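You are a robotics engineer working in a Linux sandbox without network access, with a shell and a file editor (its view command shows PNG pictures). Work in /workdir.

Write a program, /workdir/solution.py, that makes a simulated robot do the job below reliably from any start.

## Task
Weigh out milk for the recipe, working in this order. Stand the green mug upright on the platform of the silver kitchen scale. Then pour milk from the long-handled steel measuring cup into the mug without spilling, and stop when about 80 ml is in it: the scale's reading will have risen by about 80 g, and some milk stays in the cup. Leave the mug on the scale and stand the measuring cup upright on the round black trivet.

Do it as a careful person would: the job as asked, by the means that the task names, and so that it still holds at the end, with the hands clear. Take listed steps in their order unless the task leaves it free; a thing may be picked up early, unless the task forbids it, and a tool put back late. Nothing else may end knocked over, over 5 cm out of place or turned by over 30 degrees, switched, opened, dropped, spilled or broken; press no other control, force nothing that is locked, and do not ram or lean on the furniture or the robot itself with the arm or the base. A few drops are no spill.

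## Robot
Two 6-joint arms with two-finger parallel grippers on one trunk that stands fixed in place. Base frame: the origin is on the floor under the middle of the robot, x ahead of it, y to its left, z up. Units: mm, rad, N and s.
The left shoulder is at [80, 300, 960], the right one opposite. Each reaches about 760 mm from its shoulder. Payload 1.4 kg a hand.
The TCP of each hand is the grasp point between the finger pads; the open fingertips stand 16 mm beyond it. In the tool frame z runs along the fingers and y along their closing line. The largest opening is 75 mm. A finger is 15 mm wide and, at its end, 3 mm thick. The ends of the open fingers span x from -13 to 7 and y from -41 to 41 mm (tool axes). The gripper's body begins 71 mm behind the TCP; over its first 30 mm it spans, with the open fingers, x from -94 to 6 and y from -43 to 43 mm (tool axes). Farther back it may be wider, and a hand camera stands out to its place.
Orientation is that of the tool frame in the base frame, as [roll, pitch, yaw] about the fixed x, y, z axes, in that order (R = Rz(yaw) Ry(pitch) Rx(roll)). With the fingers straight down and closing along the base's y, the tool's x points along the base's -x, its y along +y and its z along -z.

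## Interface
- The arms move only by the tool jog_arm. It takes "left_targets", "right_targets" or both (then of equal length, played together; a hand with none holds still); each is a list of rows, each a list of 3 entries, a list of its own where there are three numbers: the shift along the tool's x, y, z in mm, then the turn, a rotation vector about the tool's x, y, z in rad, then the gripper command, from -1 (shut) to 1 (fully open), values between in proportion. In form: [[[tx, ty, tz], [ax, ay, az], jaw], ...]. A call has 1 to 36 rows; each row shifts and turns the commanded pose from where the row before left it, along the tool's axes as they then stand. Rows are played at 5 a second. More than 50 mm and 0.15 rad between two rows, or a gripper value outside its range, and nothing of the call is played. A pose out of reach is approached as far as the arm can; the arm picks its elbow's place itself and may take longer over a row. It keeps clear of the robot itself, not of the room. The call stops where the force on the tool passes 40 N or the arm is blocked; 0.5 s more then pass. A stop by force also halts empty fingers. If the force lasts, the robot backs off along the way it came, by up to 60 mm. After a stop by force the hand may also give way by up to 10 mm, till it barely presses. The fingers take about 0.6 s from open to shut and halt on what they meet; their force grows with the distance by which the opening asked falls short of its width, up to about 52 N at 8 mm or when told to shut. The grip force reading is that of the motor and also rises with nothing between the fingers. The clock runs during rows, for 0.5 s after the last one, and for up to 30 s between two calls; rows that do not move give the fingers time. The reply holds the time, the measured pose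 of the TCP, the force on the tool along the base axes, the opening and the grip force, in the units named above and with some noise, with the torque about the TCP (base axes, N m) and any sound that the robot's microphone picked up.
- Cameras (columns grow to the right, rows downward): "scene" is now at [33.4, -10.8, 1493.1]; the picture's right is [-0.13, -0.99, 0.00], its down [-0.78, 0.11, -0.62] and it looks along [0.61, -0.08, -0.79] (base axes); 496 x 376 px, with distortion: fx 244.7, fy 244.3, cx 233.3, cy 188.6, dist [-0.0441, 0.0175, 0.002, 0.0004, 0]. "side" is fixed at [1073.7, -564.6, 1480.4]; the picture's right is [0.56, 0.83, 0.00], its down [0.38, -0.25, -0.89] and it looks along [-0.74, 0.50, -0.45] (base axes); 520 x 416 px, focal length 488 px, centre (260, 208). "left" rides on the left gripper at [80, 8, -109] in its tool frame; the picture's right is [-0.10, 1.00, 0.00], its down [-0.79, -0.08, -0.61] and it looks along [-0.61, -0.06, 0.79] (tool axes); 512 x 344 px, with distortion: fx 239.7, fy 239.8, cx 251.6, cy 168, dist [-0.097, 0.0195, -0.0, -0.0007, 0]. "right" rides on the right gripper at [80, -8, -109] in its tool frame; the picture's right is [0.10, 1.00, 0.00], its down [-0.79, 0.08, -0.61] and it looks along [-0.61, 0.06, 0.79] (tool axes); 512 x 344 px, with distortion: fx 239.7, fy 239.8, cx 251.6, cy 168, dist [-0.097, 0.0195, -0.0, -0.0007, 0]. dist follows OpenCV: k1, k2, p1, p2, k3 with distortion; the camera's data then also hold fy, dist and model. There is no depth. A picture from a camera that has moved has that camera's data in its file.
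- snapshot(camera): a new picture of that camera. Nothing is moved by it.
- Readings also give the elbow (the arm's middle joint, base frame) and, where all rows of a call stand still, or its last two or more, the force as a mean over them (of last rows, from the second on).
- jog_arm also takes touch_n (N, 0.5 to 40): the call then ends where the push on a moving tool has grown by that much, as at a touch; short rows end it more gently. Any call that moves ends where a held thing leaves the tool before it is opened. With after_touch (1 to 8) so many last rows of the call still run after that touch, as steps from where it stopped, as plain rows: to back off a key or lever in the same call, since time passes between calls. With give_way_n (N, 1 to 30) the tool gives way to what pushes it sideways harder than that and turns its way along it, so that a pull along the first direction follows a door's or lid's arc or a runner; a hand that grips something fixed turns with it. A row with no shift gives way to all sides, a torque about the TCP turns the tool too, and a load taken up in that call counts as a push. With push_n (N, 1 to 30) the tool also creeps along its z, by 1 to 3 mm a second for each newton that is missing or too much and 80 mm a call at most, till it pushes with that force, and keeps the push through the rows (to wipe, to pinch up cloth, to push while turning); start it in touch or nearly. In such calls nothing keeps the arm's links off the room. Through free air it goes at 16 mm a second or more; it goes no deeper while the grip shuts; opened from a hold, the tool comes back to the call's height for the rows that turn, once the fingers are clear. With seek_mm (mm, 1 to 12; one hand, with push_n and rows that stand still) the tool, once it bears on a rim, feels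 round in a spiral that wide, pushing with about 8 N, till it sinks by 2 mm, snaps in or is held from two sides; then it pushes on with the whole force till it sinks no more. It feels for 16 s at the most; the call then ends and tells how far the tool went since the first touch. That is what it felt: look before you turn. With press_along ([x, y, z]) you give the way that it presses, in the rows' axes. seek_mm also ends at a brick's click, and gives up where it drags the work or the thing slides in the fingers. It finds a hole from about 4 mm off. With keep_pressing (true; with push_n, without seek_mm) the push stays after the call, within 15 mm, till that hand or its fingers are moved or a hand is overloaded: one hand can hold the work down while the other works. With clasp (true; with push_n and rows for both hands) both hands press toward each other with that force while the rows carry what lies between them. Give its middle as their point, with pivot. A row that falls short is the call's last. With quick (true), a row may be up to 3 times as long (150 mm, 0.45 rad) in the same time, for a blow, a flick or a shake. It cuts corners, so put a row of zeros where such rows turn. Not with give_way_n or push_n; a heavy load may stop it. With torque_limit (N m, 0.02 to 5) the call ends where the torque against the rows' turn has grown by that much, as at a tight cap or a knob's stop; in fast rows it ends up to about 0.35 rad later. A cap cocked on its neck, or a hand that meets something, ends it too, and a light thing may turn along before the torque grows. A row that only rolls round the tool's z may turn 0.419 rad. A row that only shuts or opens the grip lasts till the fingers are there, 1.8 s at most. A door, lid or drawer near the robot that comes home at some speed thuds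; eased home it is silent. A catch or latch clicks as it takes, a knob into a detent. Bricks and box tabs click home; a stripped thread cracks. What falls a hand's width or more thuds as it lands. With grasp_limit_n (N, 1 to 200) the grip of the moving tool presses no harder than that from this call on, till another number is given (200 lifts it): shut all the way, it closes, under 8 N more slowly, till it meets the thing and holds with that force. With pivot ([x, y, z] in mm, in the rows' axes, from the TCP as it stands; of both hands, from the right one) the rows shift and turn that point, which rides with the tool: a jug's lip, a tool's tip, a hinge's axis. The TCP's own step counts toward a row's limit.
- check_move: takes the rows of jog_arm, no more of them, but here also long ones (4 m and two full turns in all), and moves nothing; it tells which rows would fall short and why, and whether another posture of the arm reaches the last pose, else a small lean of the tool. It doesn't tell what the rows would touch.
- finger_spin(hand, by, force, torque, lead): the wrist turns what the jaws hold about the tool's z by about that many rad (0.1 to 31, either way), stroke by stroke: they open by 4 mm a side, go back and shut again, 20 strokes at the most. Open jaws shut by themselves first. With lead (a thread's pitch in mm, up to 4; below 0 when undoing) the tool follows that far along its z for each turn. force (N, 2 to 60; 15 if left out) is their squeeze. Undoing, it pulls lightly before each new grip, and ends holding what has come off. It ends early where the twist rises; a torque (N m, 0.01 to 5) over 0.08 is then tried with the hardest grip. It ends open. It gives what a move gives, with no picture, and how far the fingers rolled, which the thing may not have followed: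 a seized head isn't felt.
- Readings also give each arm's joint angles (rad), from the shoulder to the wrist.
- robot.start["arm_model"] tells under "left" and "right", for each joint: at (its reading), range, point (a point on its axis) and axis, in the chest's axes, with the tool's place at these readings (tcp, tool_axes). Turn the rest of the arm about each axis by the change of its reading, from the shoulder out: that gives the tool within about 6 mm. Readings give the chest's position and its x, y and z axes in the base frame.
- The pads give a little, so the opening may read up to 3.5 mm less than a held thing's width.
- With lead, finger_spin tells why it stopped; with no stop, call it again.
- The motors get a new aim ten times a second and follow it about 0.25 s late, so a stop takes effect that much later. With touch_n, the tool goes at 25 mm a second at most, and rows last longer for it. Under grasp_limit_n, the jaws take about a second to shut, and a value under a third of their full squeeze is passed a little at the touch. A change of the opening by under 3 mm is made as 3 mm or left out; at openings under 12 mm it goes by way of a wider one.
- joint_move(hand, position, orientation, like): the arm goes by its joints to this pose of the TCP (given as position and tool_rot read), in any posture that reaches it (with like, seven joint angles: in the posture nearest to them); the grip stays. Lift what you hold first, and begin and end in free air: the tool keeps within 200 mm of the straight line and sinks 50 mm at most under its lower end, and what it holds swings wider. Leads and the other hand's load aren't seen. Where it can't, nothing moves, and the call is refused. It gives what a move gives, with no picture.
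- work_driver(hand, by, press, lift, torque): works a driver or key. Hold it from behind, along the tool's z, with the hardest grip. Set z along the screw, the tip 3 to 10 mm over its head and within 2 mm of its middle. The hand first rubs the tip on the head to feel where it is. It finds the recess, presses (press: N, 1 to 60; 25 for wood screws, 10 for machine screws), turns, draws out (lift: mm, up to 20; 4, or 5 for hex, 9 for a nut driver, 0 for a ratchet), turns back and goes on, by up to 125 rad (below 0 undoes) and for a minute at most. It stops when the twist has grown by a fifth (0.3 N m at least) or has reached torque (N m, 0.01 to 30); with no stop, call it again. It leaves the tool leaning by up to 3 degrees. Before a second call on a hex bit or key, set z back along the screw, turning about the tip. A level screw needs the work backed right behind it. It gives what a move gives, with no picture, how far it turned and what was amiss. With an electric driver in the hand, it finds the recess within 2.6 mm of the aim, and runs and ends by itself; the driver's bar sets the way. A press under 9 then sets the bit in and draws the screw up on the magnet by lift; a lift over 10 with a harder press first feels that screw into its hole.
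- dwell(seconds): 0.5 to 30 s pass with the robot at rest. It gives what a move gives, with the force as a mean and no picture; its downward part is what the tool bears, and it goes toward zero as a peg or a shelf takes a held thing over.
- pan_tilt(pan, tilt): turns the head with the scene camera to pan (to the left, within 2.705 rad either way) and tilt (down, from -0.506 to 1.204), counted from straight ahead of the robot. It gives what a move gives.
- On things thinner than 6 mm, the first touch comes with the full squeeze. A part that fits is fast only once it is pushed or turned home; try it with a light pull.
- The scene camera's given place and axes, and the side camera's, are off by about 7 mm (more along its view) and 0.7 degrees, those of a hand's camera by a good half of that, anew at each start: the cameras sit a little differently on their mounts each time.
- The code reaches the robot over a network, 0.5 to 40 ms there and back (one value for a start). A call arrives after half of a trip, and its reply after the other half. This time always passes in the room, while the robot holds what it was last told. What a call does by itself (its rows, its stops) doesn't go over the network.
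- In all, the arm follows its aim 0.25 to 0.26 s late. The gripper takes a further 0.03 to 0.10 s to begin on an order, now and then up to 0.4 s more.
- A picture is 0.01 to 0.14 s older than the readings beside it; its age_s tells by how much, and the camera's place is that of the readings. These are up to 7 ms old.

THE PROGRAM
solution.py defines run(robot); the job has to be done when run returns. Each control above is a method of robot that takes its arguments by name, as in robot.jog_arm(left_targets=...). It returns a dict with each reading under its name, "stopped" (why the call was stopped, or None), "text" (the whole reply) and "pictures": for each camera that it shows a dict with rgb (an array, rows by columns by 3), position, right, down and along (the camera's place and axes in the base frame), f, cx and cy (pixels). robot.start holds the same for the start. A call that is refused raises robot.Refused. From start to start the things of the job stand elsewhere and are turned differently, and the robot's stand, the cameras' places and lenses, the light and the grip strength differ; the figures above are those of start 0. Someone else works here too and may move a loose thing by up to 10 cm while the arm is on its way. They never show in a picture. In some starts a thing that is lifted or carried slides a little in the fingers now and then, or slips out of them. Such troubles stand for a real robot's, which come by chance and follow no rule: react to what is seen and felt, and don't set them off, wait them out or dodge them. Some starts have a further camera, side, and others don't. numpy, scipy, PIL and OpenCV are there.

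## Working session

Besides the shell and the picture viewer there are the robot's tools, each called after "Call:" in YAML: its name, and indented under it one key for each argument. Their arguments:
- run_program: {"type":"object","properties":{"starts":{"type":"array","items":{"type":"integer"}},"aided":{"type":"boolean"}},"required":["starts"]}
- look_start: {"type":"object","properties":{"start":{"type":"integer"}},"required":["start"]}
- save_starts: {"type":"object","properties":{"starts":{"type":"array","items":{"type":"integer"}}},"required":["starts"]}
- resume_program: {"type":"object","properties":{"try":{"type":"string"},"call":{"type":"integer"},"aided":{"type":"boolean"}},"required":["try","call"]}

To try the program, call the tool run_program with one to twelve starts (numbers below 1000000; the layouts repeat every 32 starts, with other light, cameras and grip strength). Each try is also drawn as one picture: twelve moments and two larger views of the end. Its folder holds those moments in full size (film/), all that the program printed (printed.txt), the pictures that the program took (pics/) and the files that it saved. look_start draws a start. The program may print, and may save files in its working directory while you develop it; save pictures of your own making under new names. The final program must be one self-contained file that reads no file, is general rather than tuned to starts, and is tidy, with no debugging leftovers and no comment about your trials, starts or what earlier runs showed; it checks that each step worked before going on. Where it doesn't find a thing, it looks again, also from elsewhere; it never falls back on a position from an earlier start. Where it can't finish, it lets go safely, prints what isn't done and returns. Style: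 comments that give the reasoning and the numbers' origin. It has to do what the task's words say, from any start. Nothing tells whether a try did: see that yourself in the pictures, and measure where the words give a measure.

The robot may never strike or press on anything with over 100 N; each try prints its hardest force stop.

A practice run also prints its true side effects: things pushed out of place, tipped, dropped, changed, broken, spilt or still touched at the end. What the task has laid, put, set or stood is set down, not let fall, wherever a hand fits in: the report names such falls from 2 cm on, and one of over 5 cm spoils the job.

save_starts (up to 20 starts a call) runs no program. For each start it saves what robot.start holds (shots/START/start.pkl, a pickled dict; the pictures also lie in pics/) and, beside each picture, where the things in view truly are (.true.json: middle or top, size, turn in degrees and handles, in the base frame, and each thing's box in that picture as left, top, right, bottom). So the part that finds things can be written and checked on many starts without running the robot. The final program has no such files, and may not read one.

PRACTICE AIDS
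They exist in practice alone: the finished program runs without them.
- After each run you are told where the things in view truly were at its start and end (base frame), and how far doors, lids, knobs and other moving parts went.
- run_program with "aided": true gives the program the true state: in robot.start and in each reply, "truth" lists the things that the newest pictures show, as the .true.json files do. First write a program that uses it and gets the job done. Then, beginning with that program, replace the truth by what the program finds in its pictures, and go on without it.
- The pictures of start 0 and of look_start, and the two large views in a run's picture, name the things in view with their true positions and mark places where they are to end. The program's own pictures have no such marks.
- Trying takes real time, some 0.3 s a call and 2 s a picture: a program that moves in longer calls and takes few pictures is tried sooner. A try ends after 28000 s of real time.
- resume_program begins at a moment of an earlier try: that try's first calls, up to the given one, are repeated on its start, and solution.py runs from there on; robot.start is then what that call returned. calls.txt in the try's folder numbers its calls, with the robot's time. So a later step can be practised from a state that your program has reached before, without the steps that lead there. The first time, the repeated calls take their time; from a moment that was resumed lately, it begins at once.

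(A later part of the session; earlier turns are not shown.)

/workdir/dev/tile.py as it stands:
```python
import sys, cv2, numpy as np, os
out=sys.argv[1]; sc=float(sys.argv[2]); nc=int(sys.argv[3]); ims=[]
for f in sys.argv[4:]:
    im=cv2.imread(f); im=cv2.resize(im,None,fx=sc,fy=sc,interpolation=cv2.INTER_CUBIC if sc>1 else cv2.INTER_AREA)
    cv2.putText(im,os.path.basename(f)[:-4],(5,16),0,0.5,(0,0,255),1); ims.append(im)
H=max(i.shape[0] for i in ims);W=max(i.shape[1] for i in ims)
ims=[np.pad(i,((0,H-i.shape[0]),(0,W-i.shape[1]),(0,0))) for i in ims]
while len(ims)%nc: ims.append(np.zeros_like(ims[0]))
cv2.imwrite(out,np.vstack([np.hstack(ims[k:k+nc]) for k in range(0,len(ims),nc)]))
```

Call:
run_program:
  starts: [0,3,5]
  aided: true

```text
start 0: the program ran to its end; ended at 63 s after 46 calls; force stops 0; side effects: none; picture: runs/004_start0/film.png
truly, at the start (base frame, mm): mug middle [422.0, -239.0, 947.0], turned -71.0 degrees; kitchen scale pan top [588.0, -50.0, 918.0], turned -90.0 degrees; measuring cup middle [659.0, 73.0, 926.0], turned -90.0 degrees; trivet top [430.0, 196.0, 918.0], turned 146.0 degrees; trivet middle [430.0, 196.0, 909.0], turned 146.0 degrees; crumb tub middle [722.0, 375.0, 926.0], turned -73.0 degrees; kitchen scale tare button middle [484.0, -105.0, 919.0], slid to -0.0 (shut 0.0, open 2.0)
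truly, at the end (base frame, mm): mug middle [422.0, -239.0, 947.0], turned -71.0 degrees; kitchen scale pan top [588.0, -50.0, 918.0], turned -90.0 degrees; measuring cup middle [659.0, 73.0, 926.0], turned -90.0 degrees; trivet top [430.0, 196.0, 918.0], turned 146.0 degrees; kitchen scale tare button middle [484.0, -105.0, 919.0], slid to -0.0 (shut 0.0, open 2.0); kitchen scale middle [570.0, -50.0, 909.0], turned -90.0 degrees; trivet middle [430.0, 196.0, 909.0], turned 146.0 degrees; top right drawer unit drawer middle [559.0, -200.0, 781.0], slid to 0.0 (shut 0.0, open 475.0)
truly, parts that move: kitchen scale tare button slides from 0 (shut) to 2 (open) mm: -0 at the start, -0 to -0 on the way, -0 at the end; top right drawer unit drawer slides from 0 (shut) to 475 (open) mm: 0 at the start, 0 to 0 on the way, 0 at the end; second right drawer unit drawer slides from 0 (shut) to 475 (open) mm: 0 at the start, 0 to 0 on the way, 0 at the end
25, 1.239, -0.394]
[303.7, -401.3, 1145.8] [-0.539, -0.269, 0.0, 1.459, 1.325, 1.239, -0.394]
[303.7, -401.4, 1145.8] [-0.539, -0.269, 0.0, 1.459, 1.325, 1.239, -0.398]
[303.7, -401.0, 1145.9] [-0.538, -0.269, 0.0, 1.459, 1.325, 1.241, -0.398]
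[303.2, -401.3, 1145.7] [-0.539, -0.269, 0.0, 1.457, 1.328, 1.239, -0.401]
[302.4, -400.8, 1146.1] [-0.538, -0.271, 0.0, 1.457, 1.33, 1.241, -0.41]
[302.2, -401.3, 1146.1] [-0.539, -0.271, 0.0, 1.457, 1.332, 1.241, -0.41]
[301.5, -401.5, 1146.1] [-0.541, -0.271, 0.0, 1.456, 1.335, 1.239, -0.414]
[301.0, -401.5, 1146.8] [-0.541, -0.271, 0.0, 1.452, 1.34, 1.239, -0.426]
goj right [ 488. -150. 1120.] err [-4.3  1.   4.5] [-0.23 -0.34  0.58] None F [-6.5, -1.2, -5.7] t 17.4 fk [ 0.31 -0.3  -0.13]
goj right [ 488. -100. 1080.] err [ 3.6  1.6 -4.8] [ 0.    0.68 -0.37] None F [3.7, 1.5, 2.3] t 21.9 fk [-0.11 -0.25 -0.09]
goj right [ 528.  -80. 1060.] err [-5.6 -1.3  3.8] [-0.05 -0.16 -0.09] None F [-4.4, -2.4, -2.9] t 23.1 fk [0.23 0.06 0.74]
IK FAIL right [ 528.  -80. 1060.] 548.5757540729887 [ 0.4   0.    2.14  0.21  1.54 -2.06]
IK FAIL right [ 508.  -90. 1110.] 3.140610430808214 [ 0.34  0.19  1.41  0.81  1.05 -2.06]
goj right [ 300 -400 1150] err [ 7.4 -1.4 -1.6] [-0.63 -0.63  0.58] None F [1.3, -0.4, 0.0] t 28.5 fk [ 0.1   0.29 -0.  ]
goj left [ 330  300 1150] err [-1.7  1.1 -4.7] [-0.07  1.21  0.03] None F [-1.5, -0.7, -1.4] t 31.1 fk [-0.05 -0.31  0.42]
goj left [ 488.   50. 1120.] err [0.2 0.6 8.8] [ 0.18 -1.08  0.05] None F [4.0, -3.1, 4.6] t 34.2 fk [-0.2  -0.14 -0.12]
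goj left [ 528.   10. 1080.] err [ 1.4 -3.5 -3.7] [ 0.37  0.25 -0.51] None F [1.9, -2.1, 1.1] t 39.2 fk [0.34 0.08 0.04]
goj left [ 568.   30. 1060.] err [ 0.  -2.2 -4.4] [-0.2   0.79 -0.48] None F [8.3, -5.1, 3.4] t 40.9 fk [-0.24 -0.39  0.07]
goj left [ 598.   40. 1020.] err [-0.4  1.6 15.2] [-0.57 -1.63  0.37] None F [0.4, -1.1, 1.9] t 43.3 fk [0.09 0.34 1.01]
goj left [618.  40. 990.] err [-0.2  0.9 -1. ] [0.18 0.36 0.42] None F [-1.0, 0.0, 0.6] t 45.1 fk [0.19 0.14 0.33]
goj left [ 538.   10. 1100.] err [-0.2  0.3 -6.5] [-0.05  0.11  0.22] None F [-1.3, -0.8, 0.0] t 49.5 fk [0.08 0.31 0.13]
goj left [ 480    0 1150] err [ 4.7  1.2 -5. ] [ 0.51  0.29 -0.  ] None F [4.7, -1.0, 0.8] t 51.6 fk [-0.06 -0.22  0.07]
goj right [ 330 -150 1150] err [0.1 2.4 4. ] [-0.01  0.07 -0.19] None F [1.9, -0.6, 2.2] t 58.0 fk [ 0.11  0.15 -0.46]
goj left [ 480    0 1150] err [-0.5  0.5 -3.2] [-0.33  1.02 -0.22] None F [0.6, 0.8, -1.2] t 63.2 fk [ 0.15  0.42 -0.08]

start 3: the program ran to its end; ended at 73 s after 47 calls; force stops 0; side effects: none; picture: runs/004_start3/film.png
truly, at the start (base frame, mm): mug middle [595.0, -231.0, 947.0], turned 131.0 degrees; kitchen scale pan top [638.0, -50.0, 918.0], turned -90.0 degrees; measuring cup middle [709.0, 73.0, 926.0], turned -90.0 degrees; trivet top [525.0, 183.0, 918.0], turned -85.0 degrees; trivet middle [525.0, 183.0, 909.0], turned -85.0 degrees; kitchen scale tare button middle [534.0, -105.0, 919.0], slid to -0.0 (shut 0.0, open 2.0); top right drawer unit drawer middle [609.0, -200.0, 781.0], slid to 0.0 (shut 0.0, open 475.0); right base cupboard door middle [409.0, 201.0, 511.0], turned to 0.0 degrees (shut 0.0, open 108.0); kitchen scale middle [620.0, -50.0, 909.0], turned -90.0 degrees; second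 right drawer unit drawer middle [609.0, -200.0, 637.0], slid to 0.0 (shut 0.0, open 475.0)
truly, at the end (base frame, mm): mug middle [595.0, -231.0, 947.0], turned 131.0 degrees; kitchen scale pan top [638.0, -50.0, 918.0], turned -90.0 degrees; measuring cup middle [709.0, 73.0, 926.0], turned -90.0 degrees; trivet top [525.0, 183.0, 918.0], turned -85.0 degrees; kitchen scale tare button middle [534.0, -105.0, 919.0], slid to -0.0 (shut 0.0, open 2.0); kitchen scale middle [620.0, -50.0, 909.0], turned -90.0 degrees; trivet middle [525.0, 183.0, 909.0], turned -85.0 degrees; top right drawer unit drawer middle [609.0, -200.0, 781.0], slid to 0.0 (shut 0.0, open 475.0)
truly, parts that move: kitchen scale tare button slides from 0 (shut) to 2 (open) mm: -0 at the start, -0 to -0 on the way, -0 at the end; top right drawer unit drawer slides from 0 (shut) to 475 (open) mm: 0 at the start, 0 to 0 on the way, 0 at the end; right base cupboard door turns from 0 (shut) to 108 (open) degrees: 0 at the start, 0 to 0 on the way, 0 at the end; second right drawer unit drawer slides from 0 (shut) to 475 (open) mm: 0 at the start, 0 to 0 on the way, 0 at the end
 1.236, -0.393]
[304.2, -399.9, 1144.6] [-0.536, -0.264, 0.0, 1.457, 1.328, 1.236, -0.393]
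[304.2, -400.0, 1144.7] [-0.536, -0.264, 0.0, 1.457, 1.328, 1.236, -0.393]
[304.2, -400.1, 1144.8] [-0.536, -0.265, 0.0, 1.457, 1.328, 1.236, -0.4]
[304.0, -400.4, 1144.8] [-0.538, -0.265, 0.0, 1.457, 1.328, 1.236, -0.4]
[303.0, -399.1, 1146.0] [-0.534, -0.264, 0.0, 1.45, 1.339, 1.236, -0.405]
[302.7, -399.9, 1146.2] [-0.536, -0.264, 0.0, 1.449, 1.339, 1.236, -0.415]
[302.1, -400.5, 1146.0] [-0.538, -0.265, 0.0, 1.449, 1.34, 1.236, -0.417]
[301.8, -400.7, 1146.8] [-0.538, -0.265, 0.0, 1.445, 1.342, 1.236, -0.424]
goj right [ 538. -150. 1120.] err [-3.2  1.5  5.7] [-0.17 -0.18  0.48] None F [-10.2, -2.8, -7.9] t 17.8 fk [ 0.18 -0.41 -0.16]
goj right [ 538. -100. 1080.] err [ 2.3  0.  -7.5] [-0.16  0.61 -0.32] None F [7.2, 4.2, 3.4] t 22.5 fk [-0.17 -0.36 -0.42]
goj right [ 578.  -80. 1060.] err [-4.  -3.1  6.7] [ 0.14 -0.58 -0.09] None F [-9.3, -4.8, -5.5] t 23.7 fk [-0.01 -0.4  -0.16]
goj right [ 578.  -80. 1060.] err [1.8 3.7 3.1] [-0.37 -0.69  0.17] None F [5.5, 2.5, 2.9] t 33.4 fk [ 0.15 -0.31 -0.74]
IK FAIL right [ 558.  -90. 1110.] 420.3095536963287 [0.23 0.18 1.66 0.62 0.97 2.06]
goj right [ 300 -400 1150] err [ 5.4 -1.1 -2.2] [ 0.07  0.12 -0.26] None F [0.7, -0.4, -0.1] t 39.6 fk [-0.05  0.19 -0.05]
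goj left [ 330  300 1150] err [ 0.5  0.2 -3. ] [ 0.16  0.52 -0.25] None F [-2.6, 1.4, -5.2] t 42.3 fk [-0.05  0.39 -0.12]
IK FAIL left [ 538.   50. 1120.] 8.144952405128121 [0.49 0.91 0.04 1.4  1.61 0.04]
goj left [ 578.   10. 1080.] err [1.3 2.7 9.9] [-0.08 -0.86  0.29] None F [-11.7, 5.5, -6.2] t 47.5 fk [ 0.06 -0.22 -0.01]
goj left [ 618.   30. 1060.] err [ -0.4  -4.4 -13.3] [ 0.53  1.3  -0.48] None F [4.1, -1.6, 0.3] t 49.5 fk [-0.23 -0.57 -0.05]
goj left [ 648.   40. 1020.] err [1.5 0.8 2.1] [-0.19 -0.07  0.19] None F [6.7, -3.8, 0.8] t 51.8 fk [-0.08 -0.33 -0.28]
goj left [668.  40. 990.] err [ 0.3 -0.1 17.2] [-0.82 -1.38  0.2 ] None F [0.1, 0.6, 3.3] t 53.6 fk [-0.01  0.15  0.64]
goj left [ 588.   10. 1100.] err [-0.6 -0.1 -6.1] [0.34 0.21 0.22] None F [-15.1, 2.1, -2.9] t 58.0 fk [-0.05  0.23  0.18]
goj left [ 480    0 1150] err [ 4.1  1.8 -7.4] [ 0.41  0.7  -0.23] None F [8.2, -2.6, 0.2] t 61.4 fk [-0.09  0.    0.4 ]
goj right [ 330 -150 1150] err [-4.4  0.5  0.7] [-0.39  0.52  0.78] None F [1.7, -0.7, 4.0] t 67.7 fk [ 0.02  0.19 -0.58]
goj left [ 480    0 1150] err [-0.8 -0.5 -0.2] [-0.35  0.17  0.13] None F [1.4, -0.1, 0.8] t 72.8 fk [-0.23  0.19 -0.27]

start 5: the program ran to its end; ended at 63 s after 46 calls; force stops 0; side effects: none; picture: runs/004_start5/film.png
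truly, at the start (base frame, mm): mug middle [481.0, -274.0, 947.0], turned 118.0 degrees; kitchen scale pan top [588.0, -100.0, 918.0], turned -90.0 degrees; measuring cup middle [659.0, 23.0, 926.0], turned -90.0 degrees; trivet top [423.0, 159.0, 918.0], turned -39.0 degrees; trivet middle [423.0, 159.0, 909.0], turned -39.0 degrees; kitchen scale tare button middle [484.0, -155.0, 919.0], slid to -0.0 (shut 0.0, open 2.0); crumb tub middle [722.0, 325.0, 926.0], turned -73.0 degrees
truly, at the end (base frame, mm): mug middle [481.0, -274.0, 947.0], turned 118.0 degrees; kitchen scale pan top [588.0, -100.0, 918.0], turned -90.0 degrees; measuring cup middle [659.0, 23.0, 926.0], turned -90.0 degrees; trivet top [423.0, 159.0, 918.0], turned -39.0 degrees; kitchen scale middle [570.0, -100.0, 909.0], turned -90.0 degrees; kitchen scale tare button middle [484.0, -155.0, 919.0], slid to -0.0 (shut 0.0, open 2.0); trivet middle [423.0, 159.0, 909.0], turned -39.0 degrees; herb jar lid middle [834.0, 193.0, 1028.0], turned 11.0 degrees; herb jar middle [834.0, 193.0, 967.0], turned 11.0 degrees; top right drawer unit drawer middle [559.0, -250.0, 781.0], slid to 0.0 (shut 0.0, open 475.0)
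truly, parts that move: kitchen scale tare button slides from 0 (shut) to 2 (open) mm: -0 at the start, -0 to -0 on the way, -0 at the end; top right drawer unit drawer slides from 0 (shut) to 475 (open) mm: 0 at the start, 0 to 0 on the way, 0 at the end; second right drawer unit drawer slides from 0 (shut) to 475 (open) mm: 0 at the start, 0 to 0 on the way, 0 at the end
37, -0.387]
[304.4, -400.2, 1145.2] [-0.536, -0.267, 0.0, 1.459, 1.323, 1.237, -0.387]
[304.1, -400.8, 1145.2] [-0.539, -0.267, 0.0, 1.459, 1.323, 1.236, -0.394]
[303.9, -400.7, 1145.2] [-0.538, -0.267, 0.0, 1.459, 1.325, 1.236, -0.398]
[303.4, -400.4, 1145.6] [-0.538, -0.267, 0.0, 1.457, 1.328, 1.236, -0.403]
[302.5, -400.0, 1146.3] [-0.538, -0.267, 0.0, 1.452, 1.335, 1.236, -0.405]
[302.4, -400.3, 1146.5] [-0.538, -0.269, 0.0, 1.452, 1.335, 1.236, -0.41]
[302.1, -400.9, 1146.7] [-0.539, -0.269, 0.0, 1.452, 1.335, 1.237, -0.419]
[300.1, -399.8, 1149.2] [-0.538, -0.269, 0.0, 1.438, 1.351, 1.237, -0.428]
goj right [ 488. -200. 1120.] err [-5.3 -1.6 -0.4] [0.05 0.24 0.33] None F [-2.5, -1.1, -1.7] t 16.9 fk [-0.1   0.12 -0.15]
goj right [ 488. -150. 1080.] err [ 6.3  1.3 -2.1] [ 0.16  0.06 -0.49] None F [6.1, 2.7, 3.9] t 21.5 fk [ 0.17  0.06 -0.49]
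goj right [ 528. -130. 1060.] err [-4.4 -2.9  2.2] [-0.24  0.25 -0.09] None F [-5.5, -3.2, -3.2] t 22.6 fk [0.19 0.08 0.91]
IK FAIL right [ 528. -130. 1060.] 566.8257430647701 [ 0.27 -0.07  2.23  0.21  1.46 -2.06]
IK FAIL right [ 508. -140. 1110.] 27.77513391252402 [ 0.2   0.16  1.44  0.88  0.96 -2.06]
goj right [ 300 -400 1150] err [ 5.6  0.  -4.6] [-0.24 -0.34  0.69] None F [1.6, 1.5, -2.7] t 28.0 fk [-0.07 -0.01 -0.02]
goj left [ 330  300 1150] err [-1.  -0.3 -3.7] [0.16 1.27 0.04] None F [-1.6, -1.1, -4.7] t 30.3 fk [-0.1   0.26  0.07]
goj left [ 488.    0. 1120.] err [2.3 1.3 6.5] [-0.07 -0.96 -0.07] None F [-2.4, 3.0, 0.0] t 34.0 fk [-0.04 -0.21 -0.27]
goj left [ 528.  -40. 1080.] err [ 0.3 -2.  -6.4] [ 0.81  0.37 -0.28] None F [0.0, -0.8, -0.2] t 39.0 fk [0.28 0.2  0.02]
goj left [ 568.  -20. 1060.] err [-2.1 -2.4 -0.3] [-0.31  0.4  -0.48] None F [0.8, -1.5, -0.8] t 40.7 fk [0.1  0.5  0.21]
goj left [ 598.  -10. 1020.] err [-0.9  0.4 17.2] [-1.04 -1.32  0.2 ] None F [-1.9, 0.5, 2.3] t 43.0 fk [ 0.05  0.05 -0.56]
goj left [618. -10. 990.] err [1.  0.2 0.4] [-0.18 -0.04  0.19] None F [0.9, -0.7, 2.0] t 44.8 fk [ 0.3   0.05 -0.56]
goj left [ 538.  -40. 1100.] err [ 1.1  0.9 -6.3] [0.84 0.11 0.68] None F [-6.6, 1.1, -1.3] t 49.1 fk [ 0.09  0.08 -0.35]
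goj left [ 480    0 1150] err [ 3.4 -0.8 -6.7] [ 0.11  0.99 -0.69] None F [3.7, -2.5, -0.4] t 51.6 fk [ 0.07  0.07 -0.12]
goj right [ 330 -150 1150] err [-0.8  3.1  3.9] [-0.04 -0.46 -0.08] None F [2.9, -0.9, -0.5] t 58.2 fk [-0.02 -0.08 -0.56]
goj left [ 480    0 1150] err [ 1.5  2.8 -0.2] [-0.16  0.    0.53] None F [2.8, -0.6, 1.1] t 63.3 fk [-0.03 -0.04 -0.31]
```

```bash
cd /workdir; ls runs/004_start0/pics/*.png | xargs -n1 basename | tr '\n' ' '; P=runs/004_start0/pics; F=$(ls $P/*.png | grep -v 000_); python3 dev/tile.py dev/a.png 1 3 $F
```

```text
000_left.png 000_right.png 000_scene.png 000_side.png 022_right.png 024_right.png 027_right.png 028_right.png 029_right.png 035_left.png 037_left.png 040_left.png 042_left.png 044_left.png 047_left.png 051_right.png 052_scene.png 055_right.png 056_scene.png 
```

View /workdir/dev/a.png

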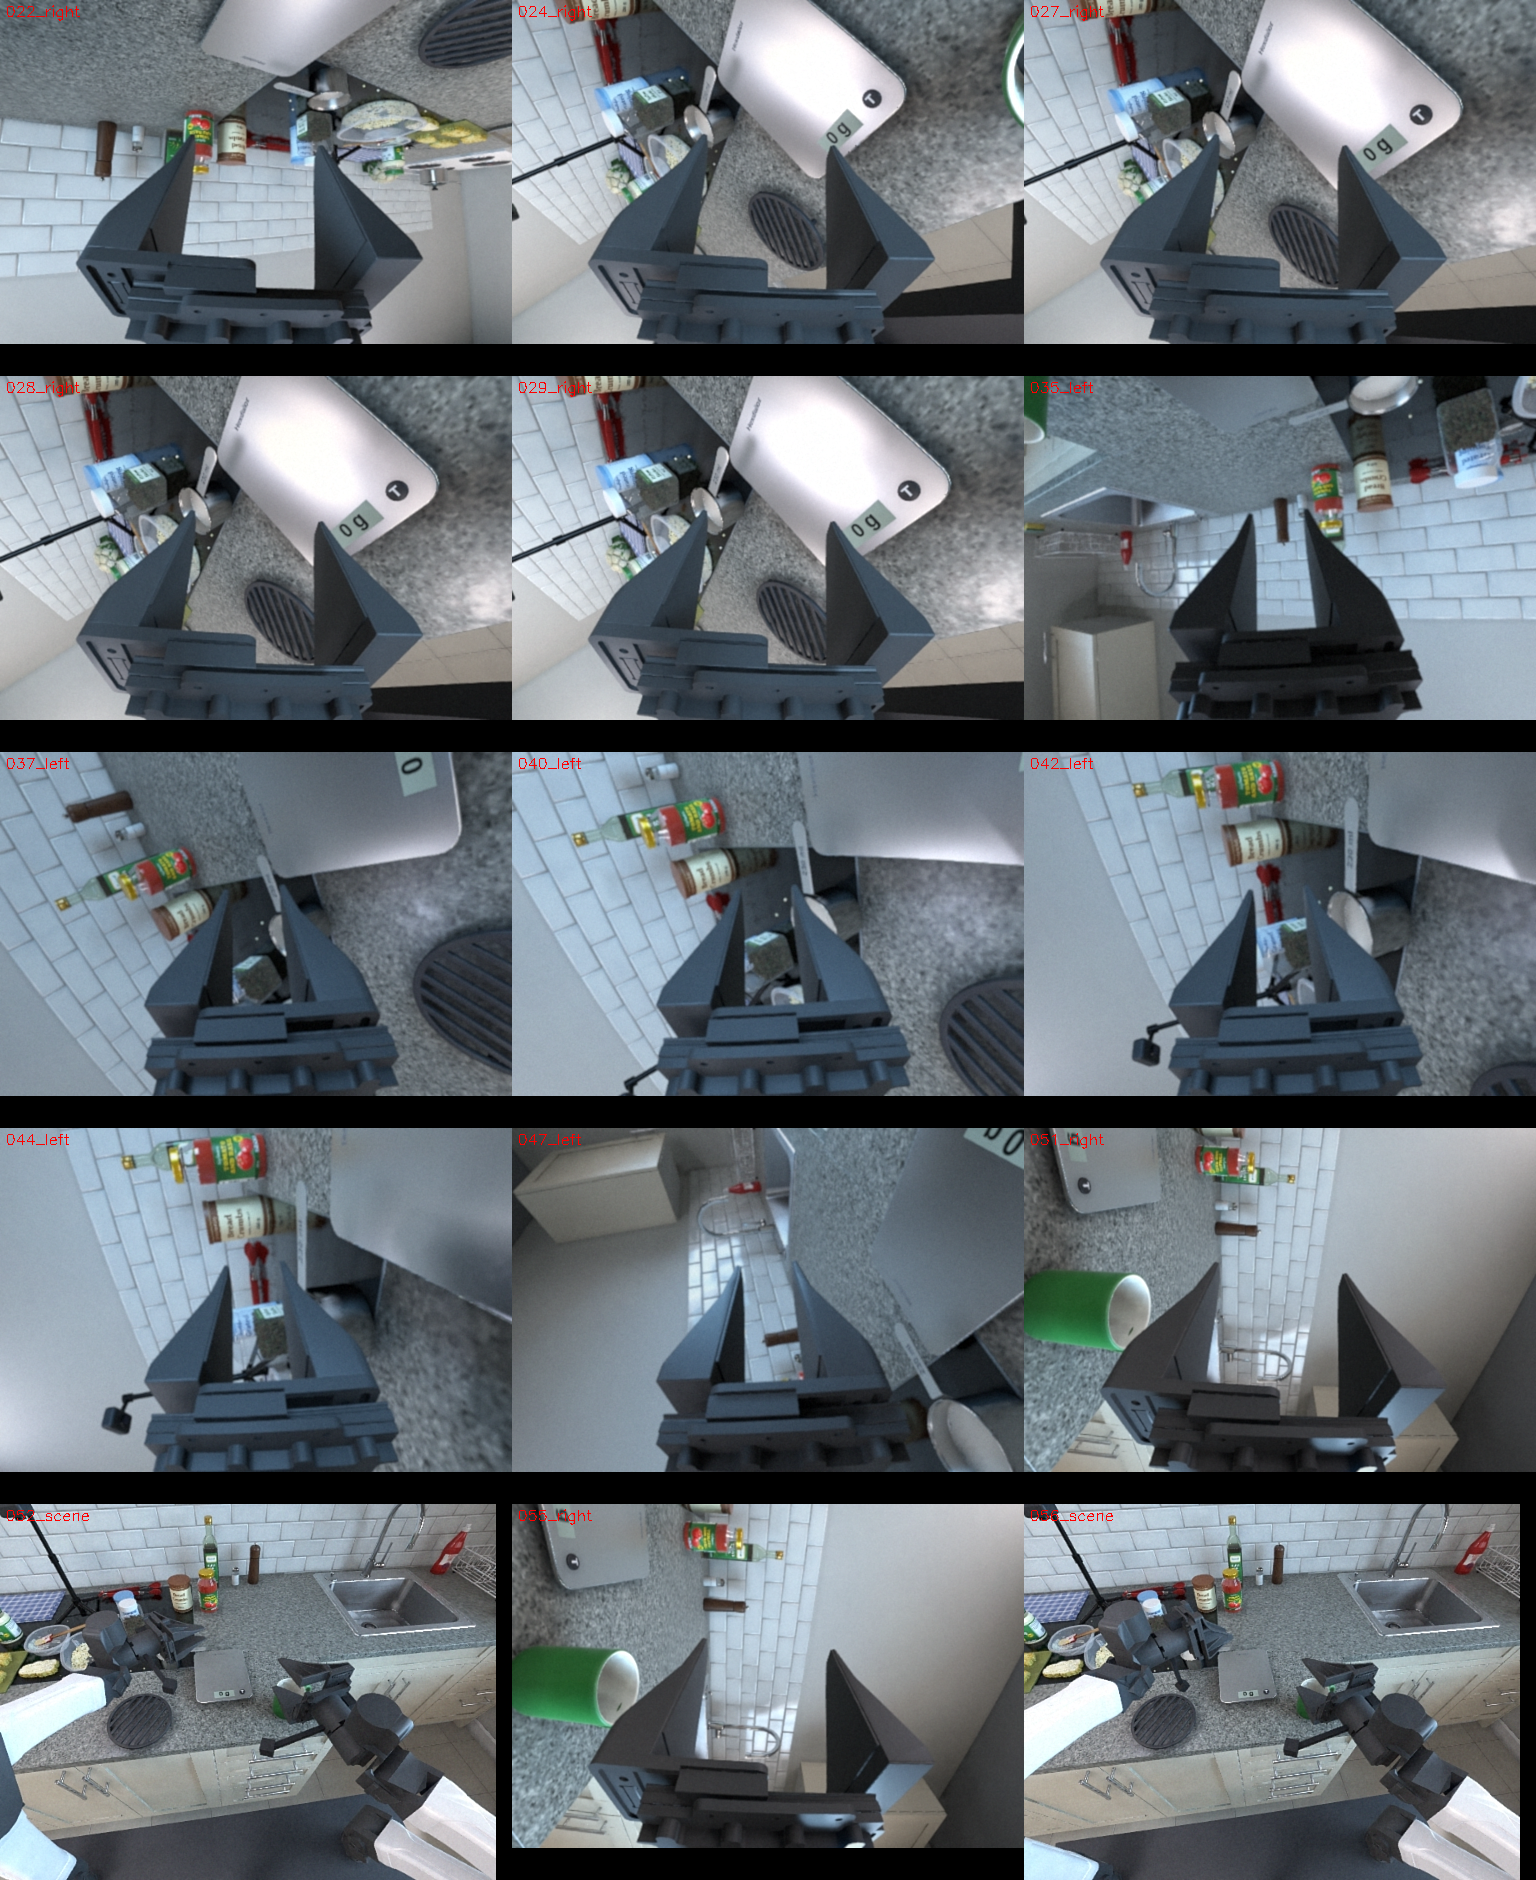

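```bash
cd /workdir; cat > dev/vis0.py <<'E'
import numpy as np, cv2, pickle
from scipy.spatial.transform import Rotation as Rot
from scipy.optimize import least_squares
np.set_printoptions(precision=2,suppress=True,linewidth=200)
class Cam:
    def __init__(s,p):
        s.rgb=p['rgb']; s.p=np.array(p['position'],float)
        s.R=Rot.from_matrix(np.array([p['right'],p['down'],p['along']]).T).as_matrix()
        s.K=np.array([[p['f'],0,p['cx']],[0,p.get('fy',p['f']),p['cy']],[0,0,1.]]); s.d=np.array(p.get('dist',np.zeros(5)),float)
    def proj(s,X):
        c=(np.atleast_2d(X)-s.p)@s.R
        x,y=(c[:,:2]/np.maximum(c[:,2:],1e-3)).T
        r2=np.minimum(x*x+y*y,3); k=1+s.d[0]*r2+s.d[1]*r2*r2
        xd=x*k+2*s.d[2]*x*y+s.d[3]*(r2+2*x*x); yd=y*k+s.d[2]*(r2+2*y*y)+2*s.d[3]*x*y
        return np.c_[xd*s.K[0,0]+s.K[0,2],yd*s.K[1,1]+s.K[1,2]]
    def ray(s,uv):
        n=cv2.undistortPoints(np.array(uv,float).reshape(-1,1,2),s.K,s.d).reshape(-1,2)
        return np.c_[n,np.ones(len(n))]@s.R.T
    def onz(s,uv,z):
        d=s.ray(uv); return s.p+d*((z-s.p[2])/d[:,2])[:,None]
def circle(c,r,n=60):
    a=np.linspace(0,2*np.pi,n); return np.array(c)+r*np.c_[np.cos(a),np.sin(a),0*a]
def rect(c,a,b):
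    P=np.array([[a,b,0],[-a,b,0],[-a,-b,0],[a,-b,0],[a,b,0]])
    return np.array(c)+np.vstack([np.linspace(P[i],P[i+1],20) for i in range(4)])
def draw(im,cam,X,col,sc=1):
    uv=cam.proj(X); ok=((X-cam.p)@cam.R[:,2]>10)&(np.abs(uv)<2000).all(1)
    for i in range(len(uv)-1):
        if ok[i] and ok[i+1]: cv2.line(im,tuple(np.int32(((uv[i]+.5)*sc-.5)*16)),tuple(np.int32(((uv[i+1]+.5)*sc-.5)*16)),col,1,cv2.LINE_AA,4)
def tile(ims,nc):
    H=max(i.shape[0] for i in ims);W=max(i.shape[1] for i in ims)
    ims=[np.pad(i,((0,H-i.shape[0]),(0,W-i.shape[1]),(0,0))) for i in ims]
    while len(ims)%nc: ims.append(np.zeros_like(ims[0]))
    return np.vstack([np.hstack(ims[k:k+nc]) for k in range(0,len(ims),nc)])
E
cat > dev/t2.py <<'E'
exec(open('dev/vis0.py').read())
ims=[]
for st in (0,3,5):
    L=pickle.load(open(f'runs/004_start{st}/log.pkl','rb'))
    T={t['name']:t for t in L[0][1]['truth']}
    S=np.array(T['kitchen scale pan']['top'])
    for k in (2,7,9):
        tag,r=L[k]; name,p=list(r['pictures'].items())[0]; cam=Cam(p); im=p['rgb'][:,:,::-1].copy()
        draw(im,cam,rect(S+[-18,0,0],110,85),(0,0,255)); draw(im,cam,circle(S+[-104,-55,1],9),(0,0,255))
        draw(im,cam,circle(S+[71,166.5,34],39),(0,255,0)); draw(im,cam,rect(S+[71,84,32],8,43.5),(0,255,0))
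        draw(im,cam,circle(np.array(T['trivet']['centre'])+[0,0,9],90),(255,0,0))
        ims.append(im)
cv2.imwrite('dev/a.png',tile(ims,3))
E
python3 dev/t2.py
```

```text
(no output)
```

View /workdir/dev/a.png

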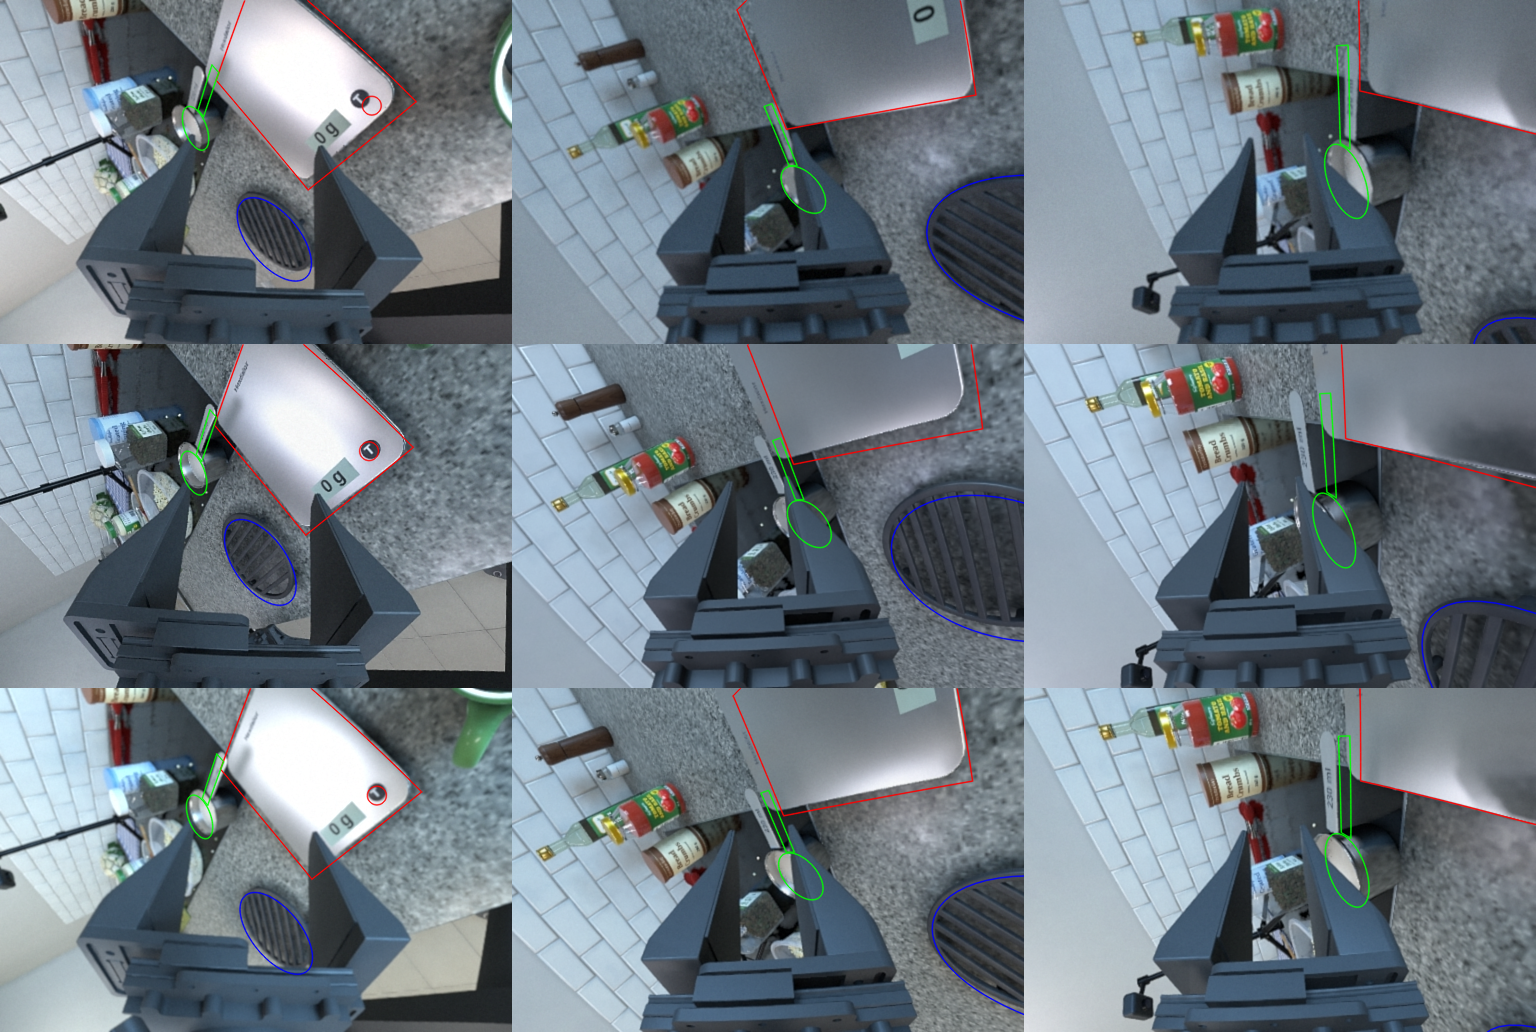

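```bash
cd /workdir; cat >> dev/vis0.py <<'E'
def manhattan(cam,show=None):
    g=cv2.cvtColor(cam.rgb,cv2.COLOR_RGB2GRAY)
    g=cv2.resize(g,None,fx=2,fy=2,interpolation=cv2.INTER_CUBIC)
    L=cv2.createLineSegmentDetector(cv2.LSD_REFINE_STD,0.6).detect(g)[0].reshape(-1,4)
    L=(L+.5)/2-.5
    ln=np.hypot(L[:,0]-L[:,2],L[:,1]-L[:,3]); L=L[ln>10]; ln=ln[ln>10]
    a=cam.ray(L[:,:2]); b=cam.ray(L[:,2:]); a/=np.linalg.norm(a,axis=1)[:,None]; b/=np.linalg.norm(b,axis=1)[:,None]
    n=np.cross(a,b); n/=np.linalg.norm(n,axis=1)[:,None]; m=a+b; m/=np.linalg.norm(m,axis=1)[:,None]
    def err(w):
        D=Rot.from_rotvec(w).as_matrix()
        nn=n@D.T; mm=m@D.T
        return nn/np.sqrt(np.maximum(1-mm**2,0.02))
    gr=np.radians(np.arange(-8,8.1,1.0)); W=np.stack(np.meshgrid(gr,gr,gr),-1).reshape(-1,3)
    sc=np.array([ (np.minimum(ln,50)*np.exp(-0.5*(np.abs(err(w)).min(1)/0.02)**2)).sum() for w in W])
    w=W[sc.argmax()]
    sig=np.hypot(0.3/ln,0.002)
    for k in (3,2,1.5):
        e=err(w); ax=np.abs(e).argmin(1); i=np.arange(len(e))
        ok=np.abs(e[i,ax])<k*2*sig+0.005
        res=least_squares(lambda w:(err(w)[i,ax]/sig)[ok],w,loss='cauchy'); w=res.x
    cov=np.linalg.inv(res.jac.T@res.jac)
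    if show is not None:
        for l,o,x in zip(L,ok,ax):
            if o: cv2.line(show,tuple(np.int32(l[:2])),tuple(np.int32(l[2:])),[(0,0,255),(0,255,255),(255,0,255)][x],1)
    return w,np.sqrt(np.diag(cov)),[int((ax[ok]==j).sum()) for j in range(3)]
E
cat > dev/t2.py <<'E'
exec(open('dev/vis0.py').read())
ims=[]
for st in (0,3,5):
    L=pickle.load(open(f'runs/004_start{st}/log.pkl','rb'))
    T={t['name']:t for t in L[0][1]['truth']}
    S=np.array(T['kitchen scale pan']['top'])
    for k in range(len(L)):
      tag,r=L[k]
      for name,p in r['pictures'].items():
        if name=='side' or (k>0 and name=='scene'): continue
        cam=Cam(p); im=p['rgb'][:,:,::-1].copy()
        w,sd,cnt=manhattan(cam,im)
        print(st,k,name,np.degrees(w),np.degrees(sd),cnt, np.array(r.get(name+'_joint angles',[0]*7))[[0,1,3,4,5,6]])
        cam.R=Rot.from_rotvec(w).as_matrix()@cam.R
        draw(im,cam,rect(S+[-18,0,0],110,85),(0,0,255)); draw(im,cam,circle(S+[-104,-55,1],9),(0,0,255))
        draw(im,cam,circle(S+[71,166.5,34],39),(0,255,0)); draw(im,cam,rect(S+[71,84,32],8,43.5),(0,255,0))
        draw(im,cam,circle(np.array(T['trivet']['centre'])+[0,0,9],90),(255,0,0))
        if k in (2,7,9): ims.append(im)
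cv2.imwrite('dev/a.png',tile(ims,3))
E
python3 dev/t2.py
```

```text
0 0 scene [-0.08  0.1  -0.18] [0.07 0.11 0.07] [52, 220, 140] [0 0 0 0 0 0]
0 0 right [ 4.26 -1.33 -3.59] [0.06 0.11 0.06] [26, 133, 61] [-0.63  0.02  1.58  1.53  1.58 -0.63]
0 0 left [ 0.35 -1.88  2.01] [0.13 0.08 0.08] [23, 84, 34] [-0.01  0.09  1.53  1.53  1.56 -0.  ]
0 1 right [ 3.26  2.28 -0.99] [0.11 0.1  0.11] [34, 106, 61] [0 0 0 0 0 0]
0 2 right [ 2.55  4.1  -0.51] [0.08 0.21 0.15] [28, 78, 31] [0 0 0 0 0 0]
0 3 right [ 2.43  4.04 -0.17] [0.08 0.12 0.12] [35, 70, 32] [0 0 0 0 0 0]
0 4 right [ 2.45  3.93 -0.21] [0.09 0.16 0.12] [36, 70, 37] [0 0 0 0 0 0]
0 5 right [ 2.46  4.01 -0.22] [0.09 0.13 0.11] [38, 66, 36] [0 0 0 0 0 0]
0 6 left [-1.57 -0.81  1.39] [0.09 0.15 0.12] [20, 102, 73] [0 0 0 0 0 0]
0 7 left [-1.23 -1.5   1.21] [0.1  0.08 0.12] [14, 85, 55] [0 0 0 0 0 0]
0 8 left [-1.57 -0.77  0.84] [0.1  0.62 0.22] [5, 94, 50] [0 0 0 0 0 0]
0 9 left [-2.03 -2.21  0.33] [0.1  0.05 0.16] [12, 79, 45] [0 0 0 0 0 0]
0 10 left [-1.91 -1.62 -0.22] [0.1  0.52 0.28] [8, 86, 46] [0 0 0 0 0 0]
0 11 left [-0.55  0.51  0.4 ] [0.14 0.15 0.13] [20, 62, 28] [0 0 0 0 0 0]
0 12 right [1.35 1.27 2.32] [0.1  0.07 0.15] [22, 104, 82] [0 0 0 0 0 0]
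0 14 right [1.3  1.32 2.1 ] [0.1  0.07 0.17] [21, 112, 83] [0 0 0 0 0 0]
3 0 scene [ 0.21  0.23 -0.34] [0.07 0.1  0.09] [48, 283, 123] [0 0 0 0 0 0]
3 0 right [ 2.79 -1.78  0.9 ] [0.09 0.14 0.06] [48, 138, 35] [-0.    0.14  2.06  0.93  1.56 -0.  ]
3 0 left [ 0.65  2.33 -0.85] [0.1  0.09 0.07] [39, 100, 48] [ 0.    0.14  2.06  0.93  1.57 -0.  ]
3 1 right [ 0.76 -1.65  2.22] [0.08 0.13 0.19] [33, 117, 80] [0 0 0 0 0 0]
3 2 right [ 0.18 -0.02  2.24] [0.07 0.14 0.14] [36, 114, 54] [0 0 0 0 0 0]
3 3 right [-0.03  0.18  2.53] [0.08 0.16 0.09] [28, 94, 45] [0 0 0 0 0 0]
3 4 right [ 0.14 -1.03  2.08] [0.07 0.11 0.12] [23, 104, 81] [0 0 0 0 0 0]
3 5 right [ 0.07 -1.22  1.95] [0.08 0.13 0.11] [22, 108, 76] [0 0 0 0 0 0]
3 6 left [ 0.72  1.97 -1.3 ] [0.07 0.29 0.22] [25, 219, 91] [0 0 0 0 0 0]
3 7 left [ 3.14  2.03 -5.27] [0.09 0.06 0.09] [11, 110, 64] [0 0 0 0 0 0]
3 8 left [ 3.1   1.02 -1.06] [0.09 0.08 0.15] [15, 101, 70] [0 0 0 0 0 0]
3 9 left [ 2.94  3.73 -0.63] [0.11 0.17 0.14] [13, 109, 58] [0 0 0 0 0 0]
3 10 left [ 2.94  3.11 -0.43] [0.11 0.17 0.2 ] [17, 104, 58] [0 0 0 0 0 0]
3 11 left [1.79 2.14 0.11] [0.11 0.1  0.12] [25, 78, 54] [0 0 0 0 0 0]
3 12 right [-1.72 -1.96  1.09] [0.09 0.07 0.13] [20, 115, 100] [0 0 0 0 0 0]
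3 14 right [-1.69 -1.99  1.06] [0.1  0.08 0.14] [23, 114, 104] [0 0 0 0 0 0]
5 0 scene [-0.82 -0.22  0.41] [0.09 0.13 0.07] [49, 148, 91] [0 0 0 0 0 0]
5 0 right [ 0.39 -1.75  0.42] [0.08 0.18 0.07] [26, 122, 51] [-0.63  0.02  1.58  1.53  1.57 -0.63]
5 0 left [0.02 1.24 0.22] [0.12 0.11 0.09] [45, 111, 25] [ 0.01  0.08  1.52  1.53  1.58 -0.01]
5 1 right [ 0.05 -2.05  0.02] [0.16 0.05 0.08] [39, 94, 55] [0 0 0 0 0 0]
5 2 right [-0.   -0.02  0.73] [0.11 0.12 0.16] [17, 82, 35] [0 0 0 0 0 0]
5 3 right [ 0.18 -1.15  0.54] [0.1  0.25 0.15] [28, 70, 30] [0 0 0 0 0 0]
5 4 right [ 0.01 -1.49  0.51] [0.11 0.28 0.12] [25, 71, 28] [0 0 0 0 0 0]
5 5 right [ 0.1  -0.95  0.62] [0.07 0.21 0.15] [26, 72, 29] [0 0 0 0 0 0]
5 6 left [2.3  1.14 1.62] [0.09 0.06 0.13] [32, 113, 94] [0 0 0 0 0 0]
5 7 left [2.73 2.93 1.34] [0.09 0.05 0.15] [14, 104, 57] [0 0 0 0 0 0]
5 8 left [2.15 2.34 1.01] [0.08 0.46 0.08] [8, 105, 68] [0 0 0 0 0 0]
5 9 left [1.63 3.14 1.2 ] [0.09 0.08 0.08] [19, 98, 65] [0 0 0 0 0 0]
5 10 left [1.02 5.22 2.04] [0.1  0.13 0.12] [21, 94, 55] [0 0 0 0 0 0]
5 11 left [1.89 3.91 2.13] [0.12 0.11 0.04] [25, 79, 55] [0 0 0 0 0 0]
5 12 right [-0.73 -0.39  0.59] [0.12 0.19 0.11] [19, 98, 53] [0 0 0 0 0 0]
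5 14 right [-0.71 -0.44  0.59] [0.11 0.19 0.14] [18, 93, 51] [0 0 0 0 0 0]
```

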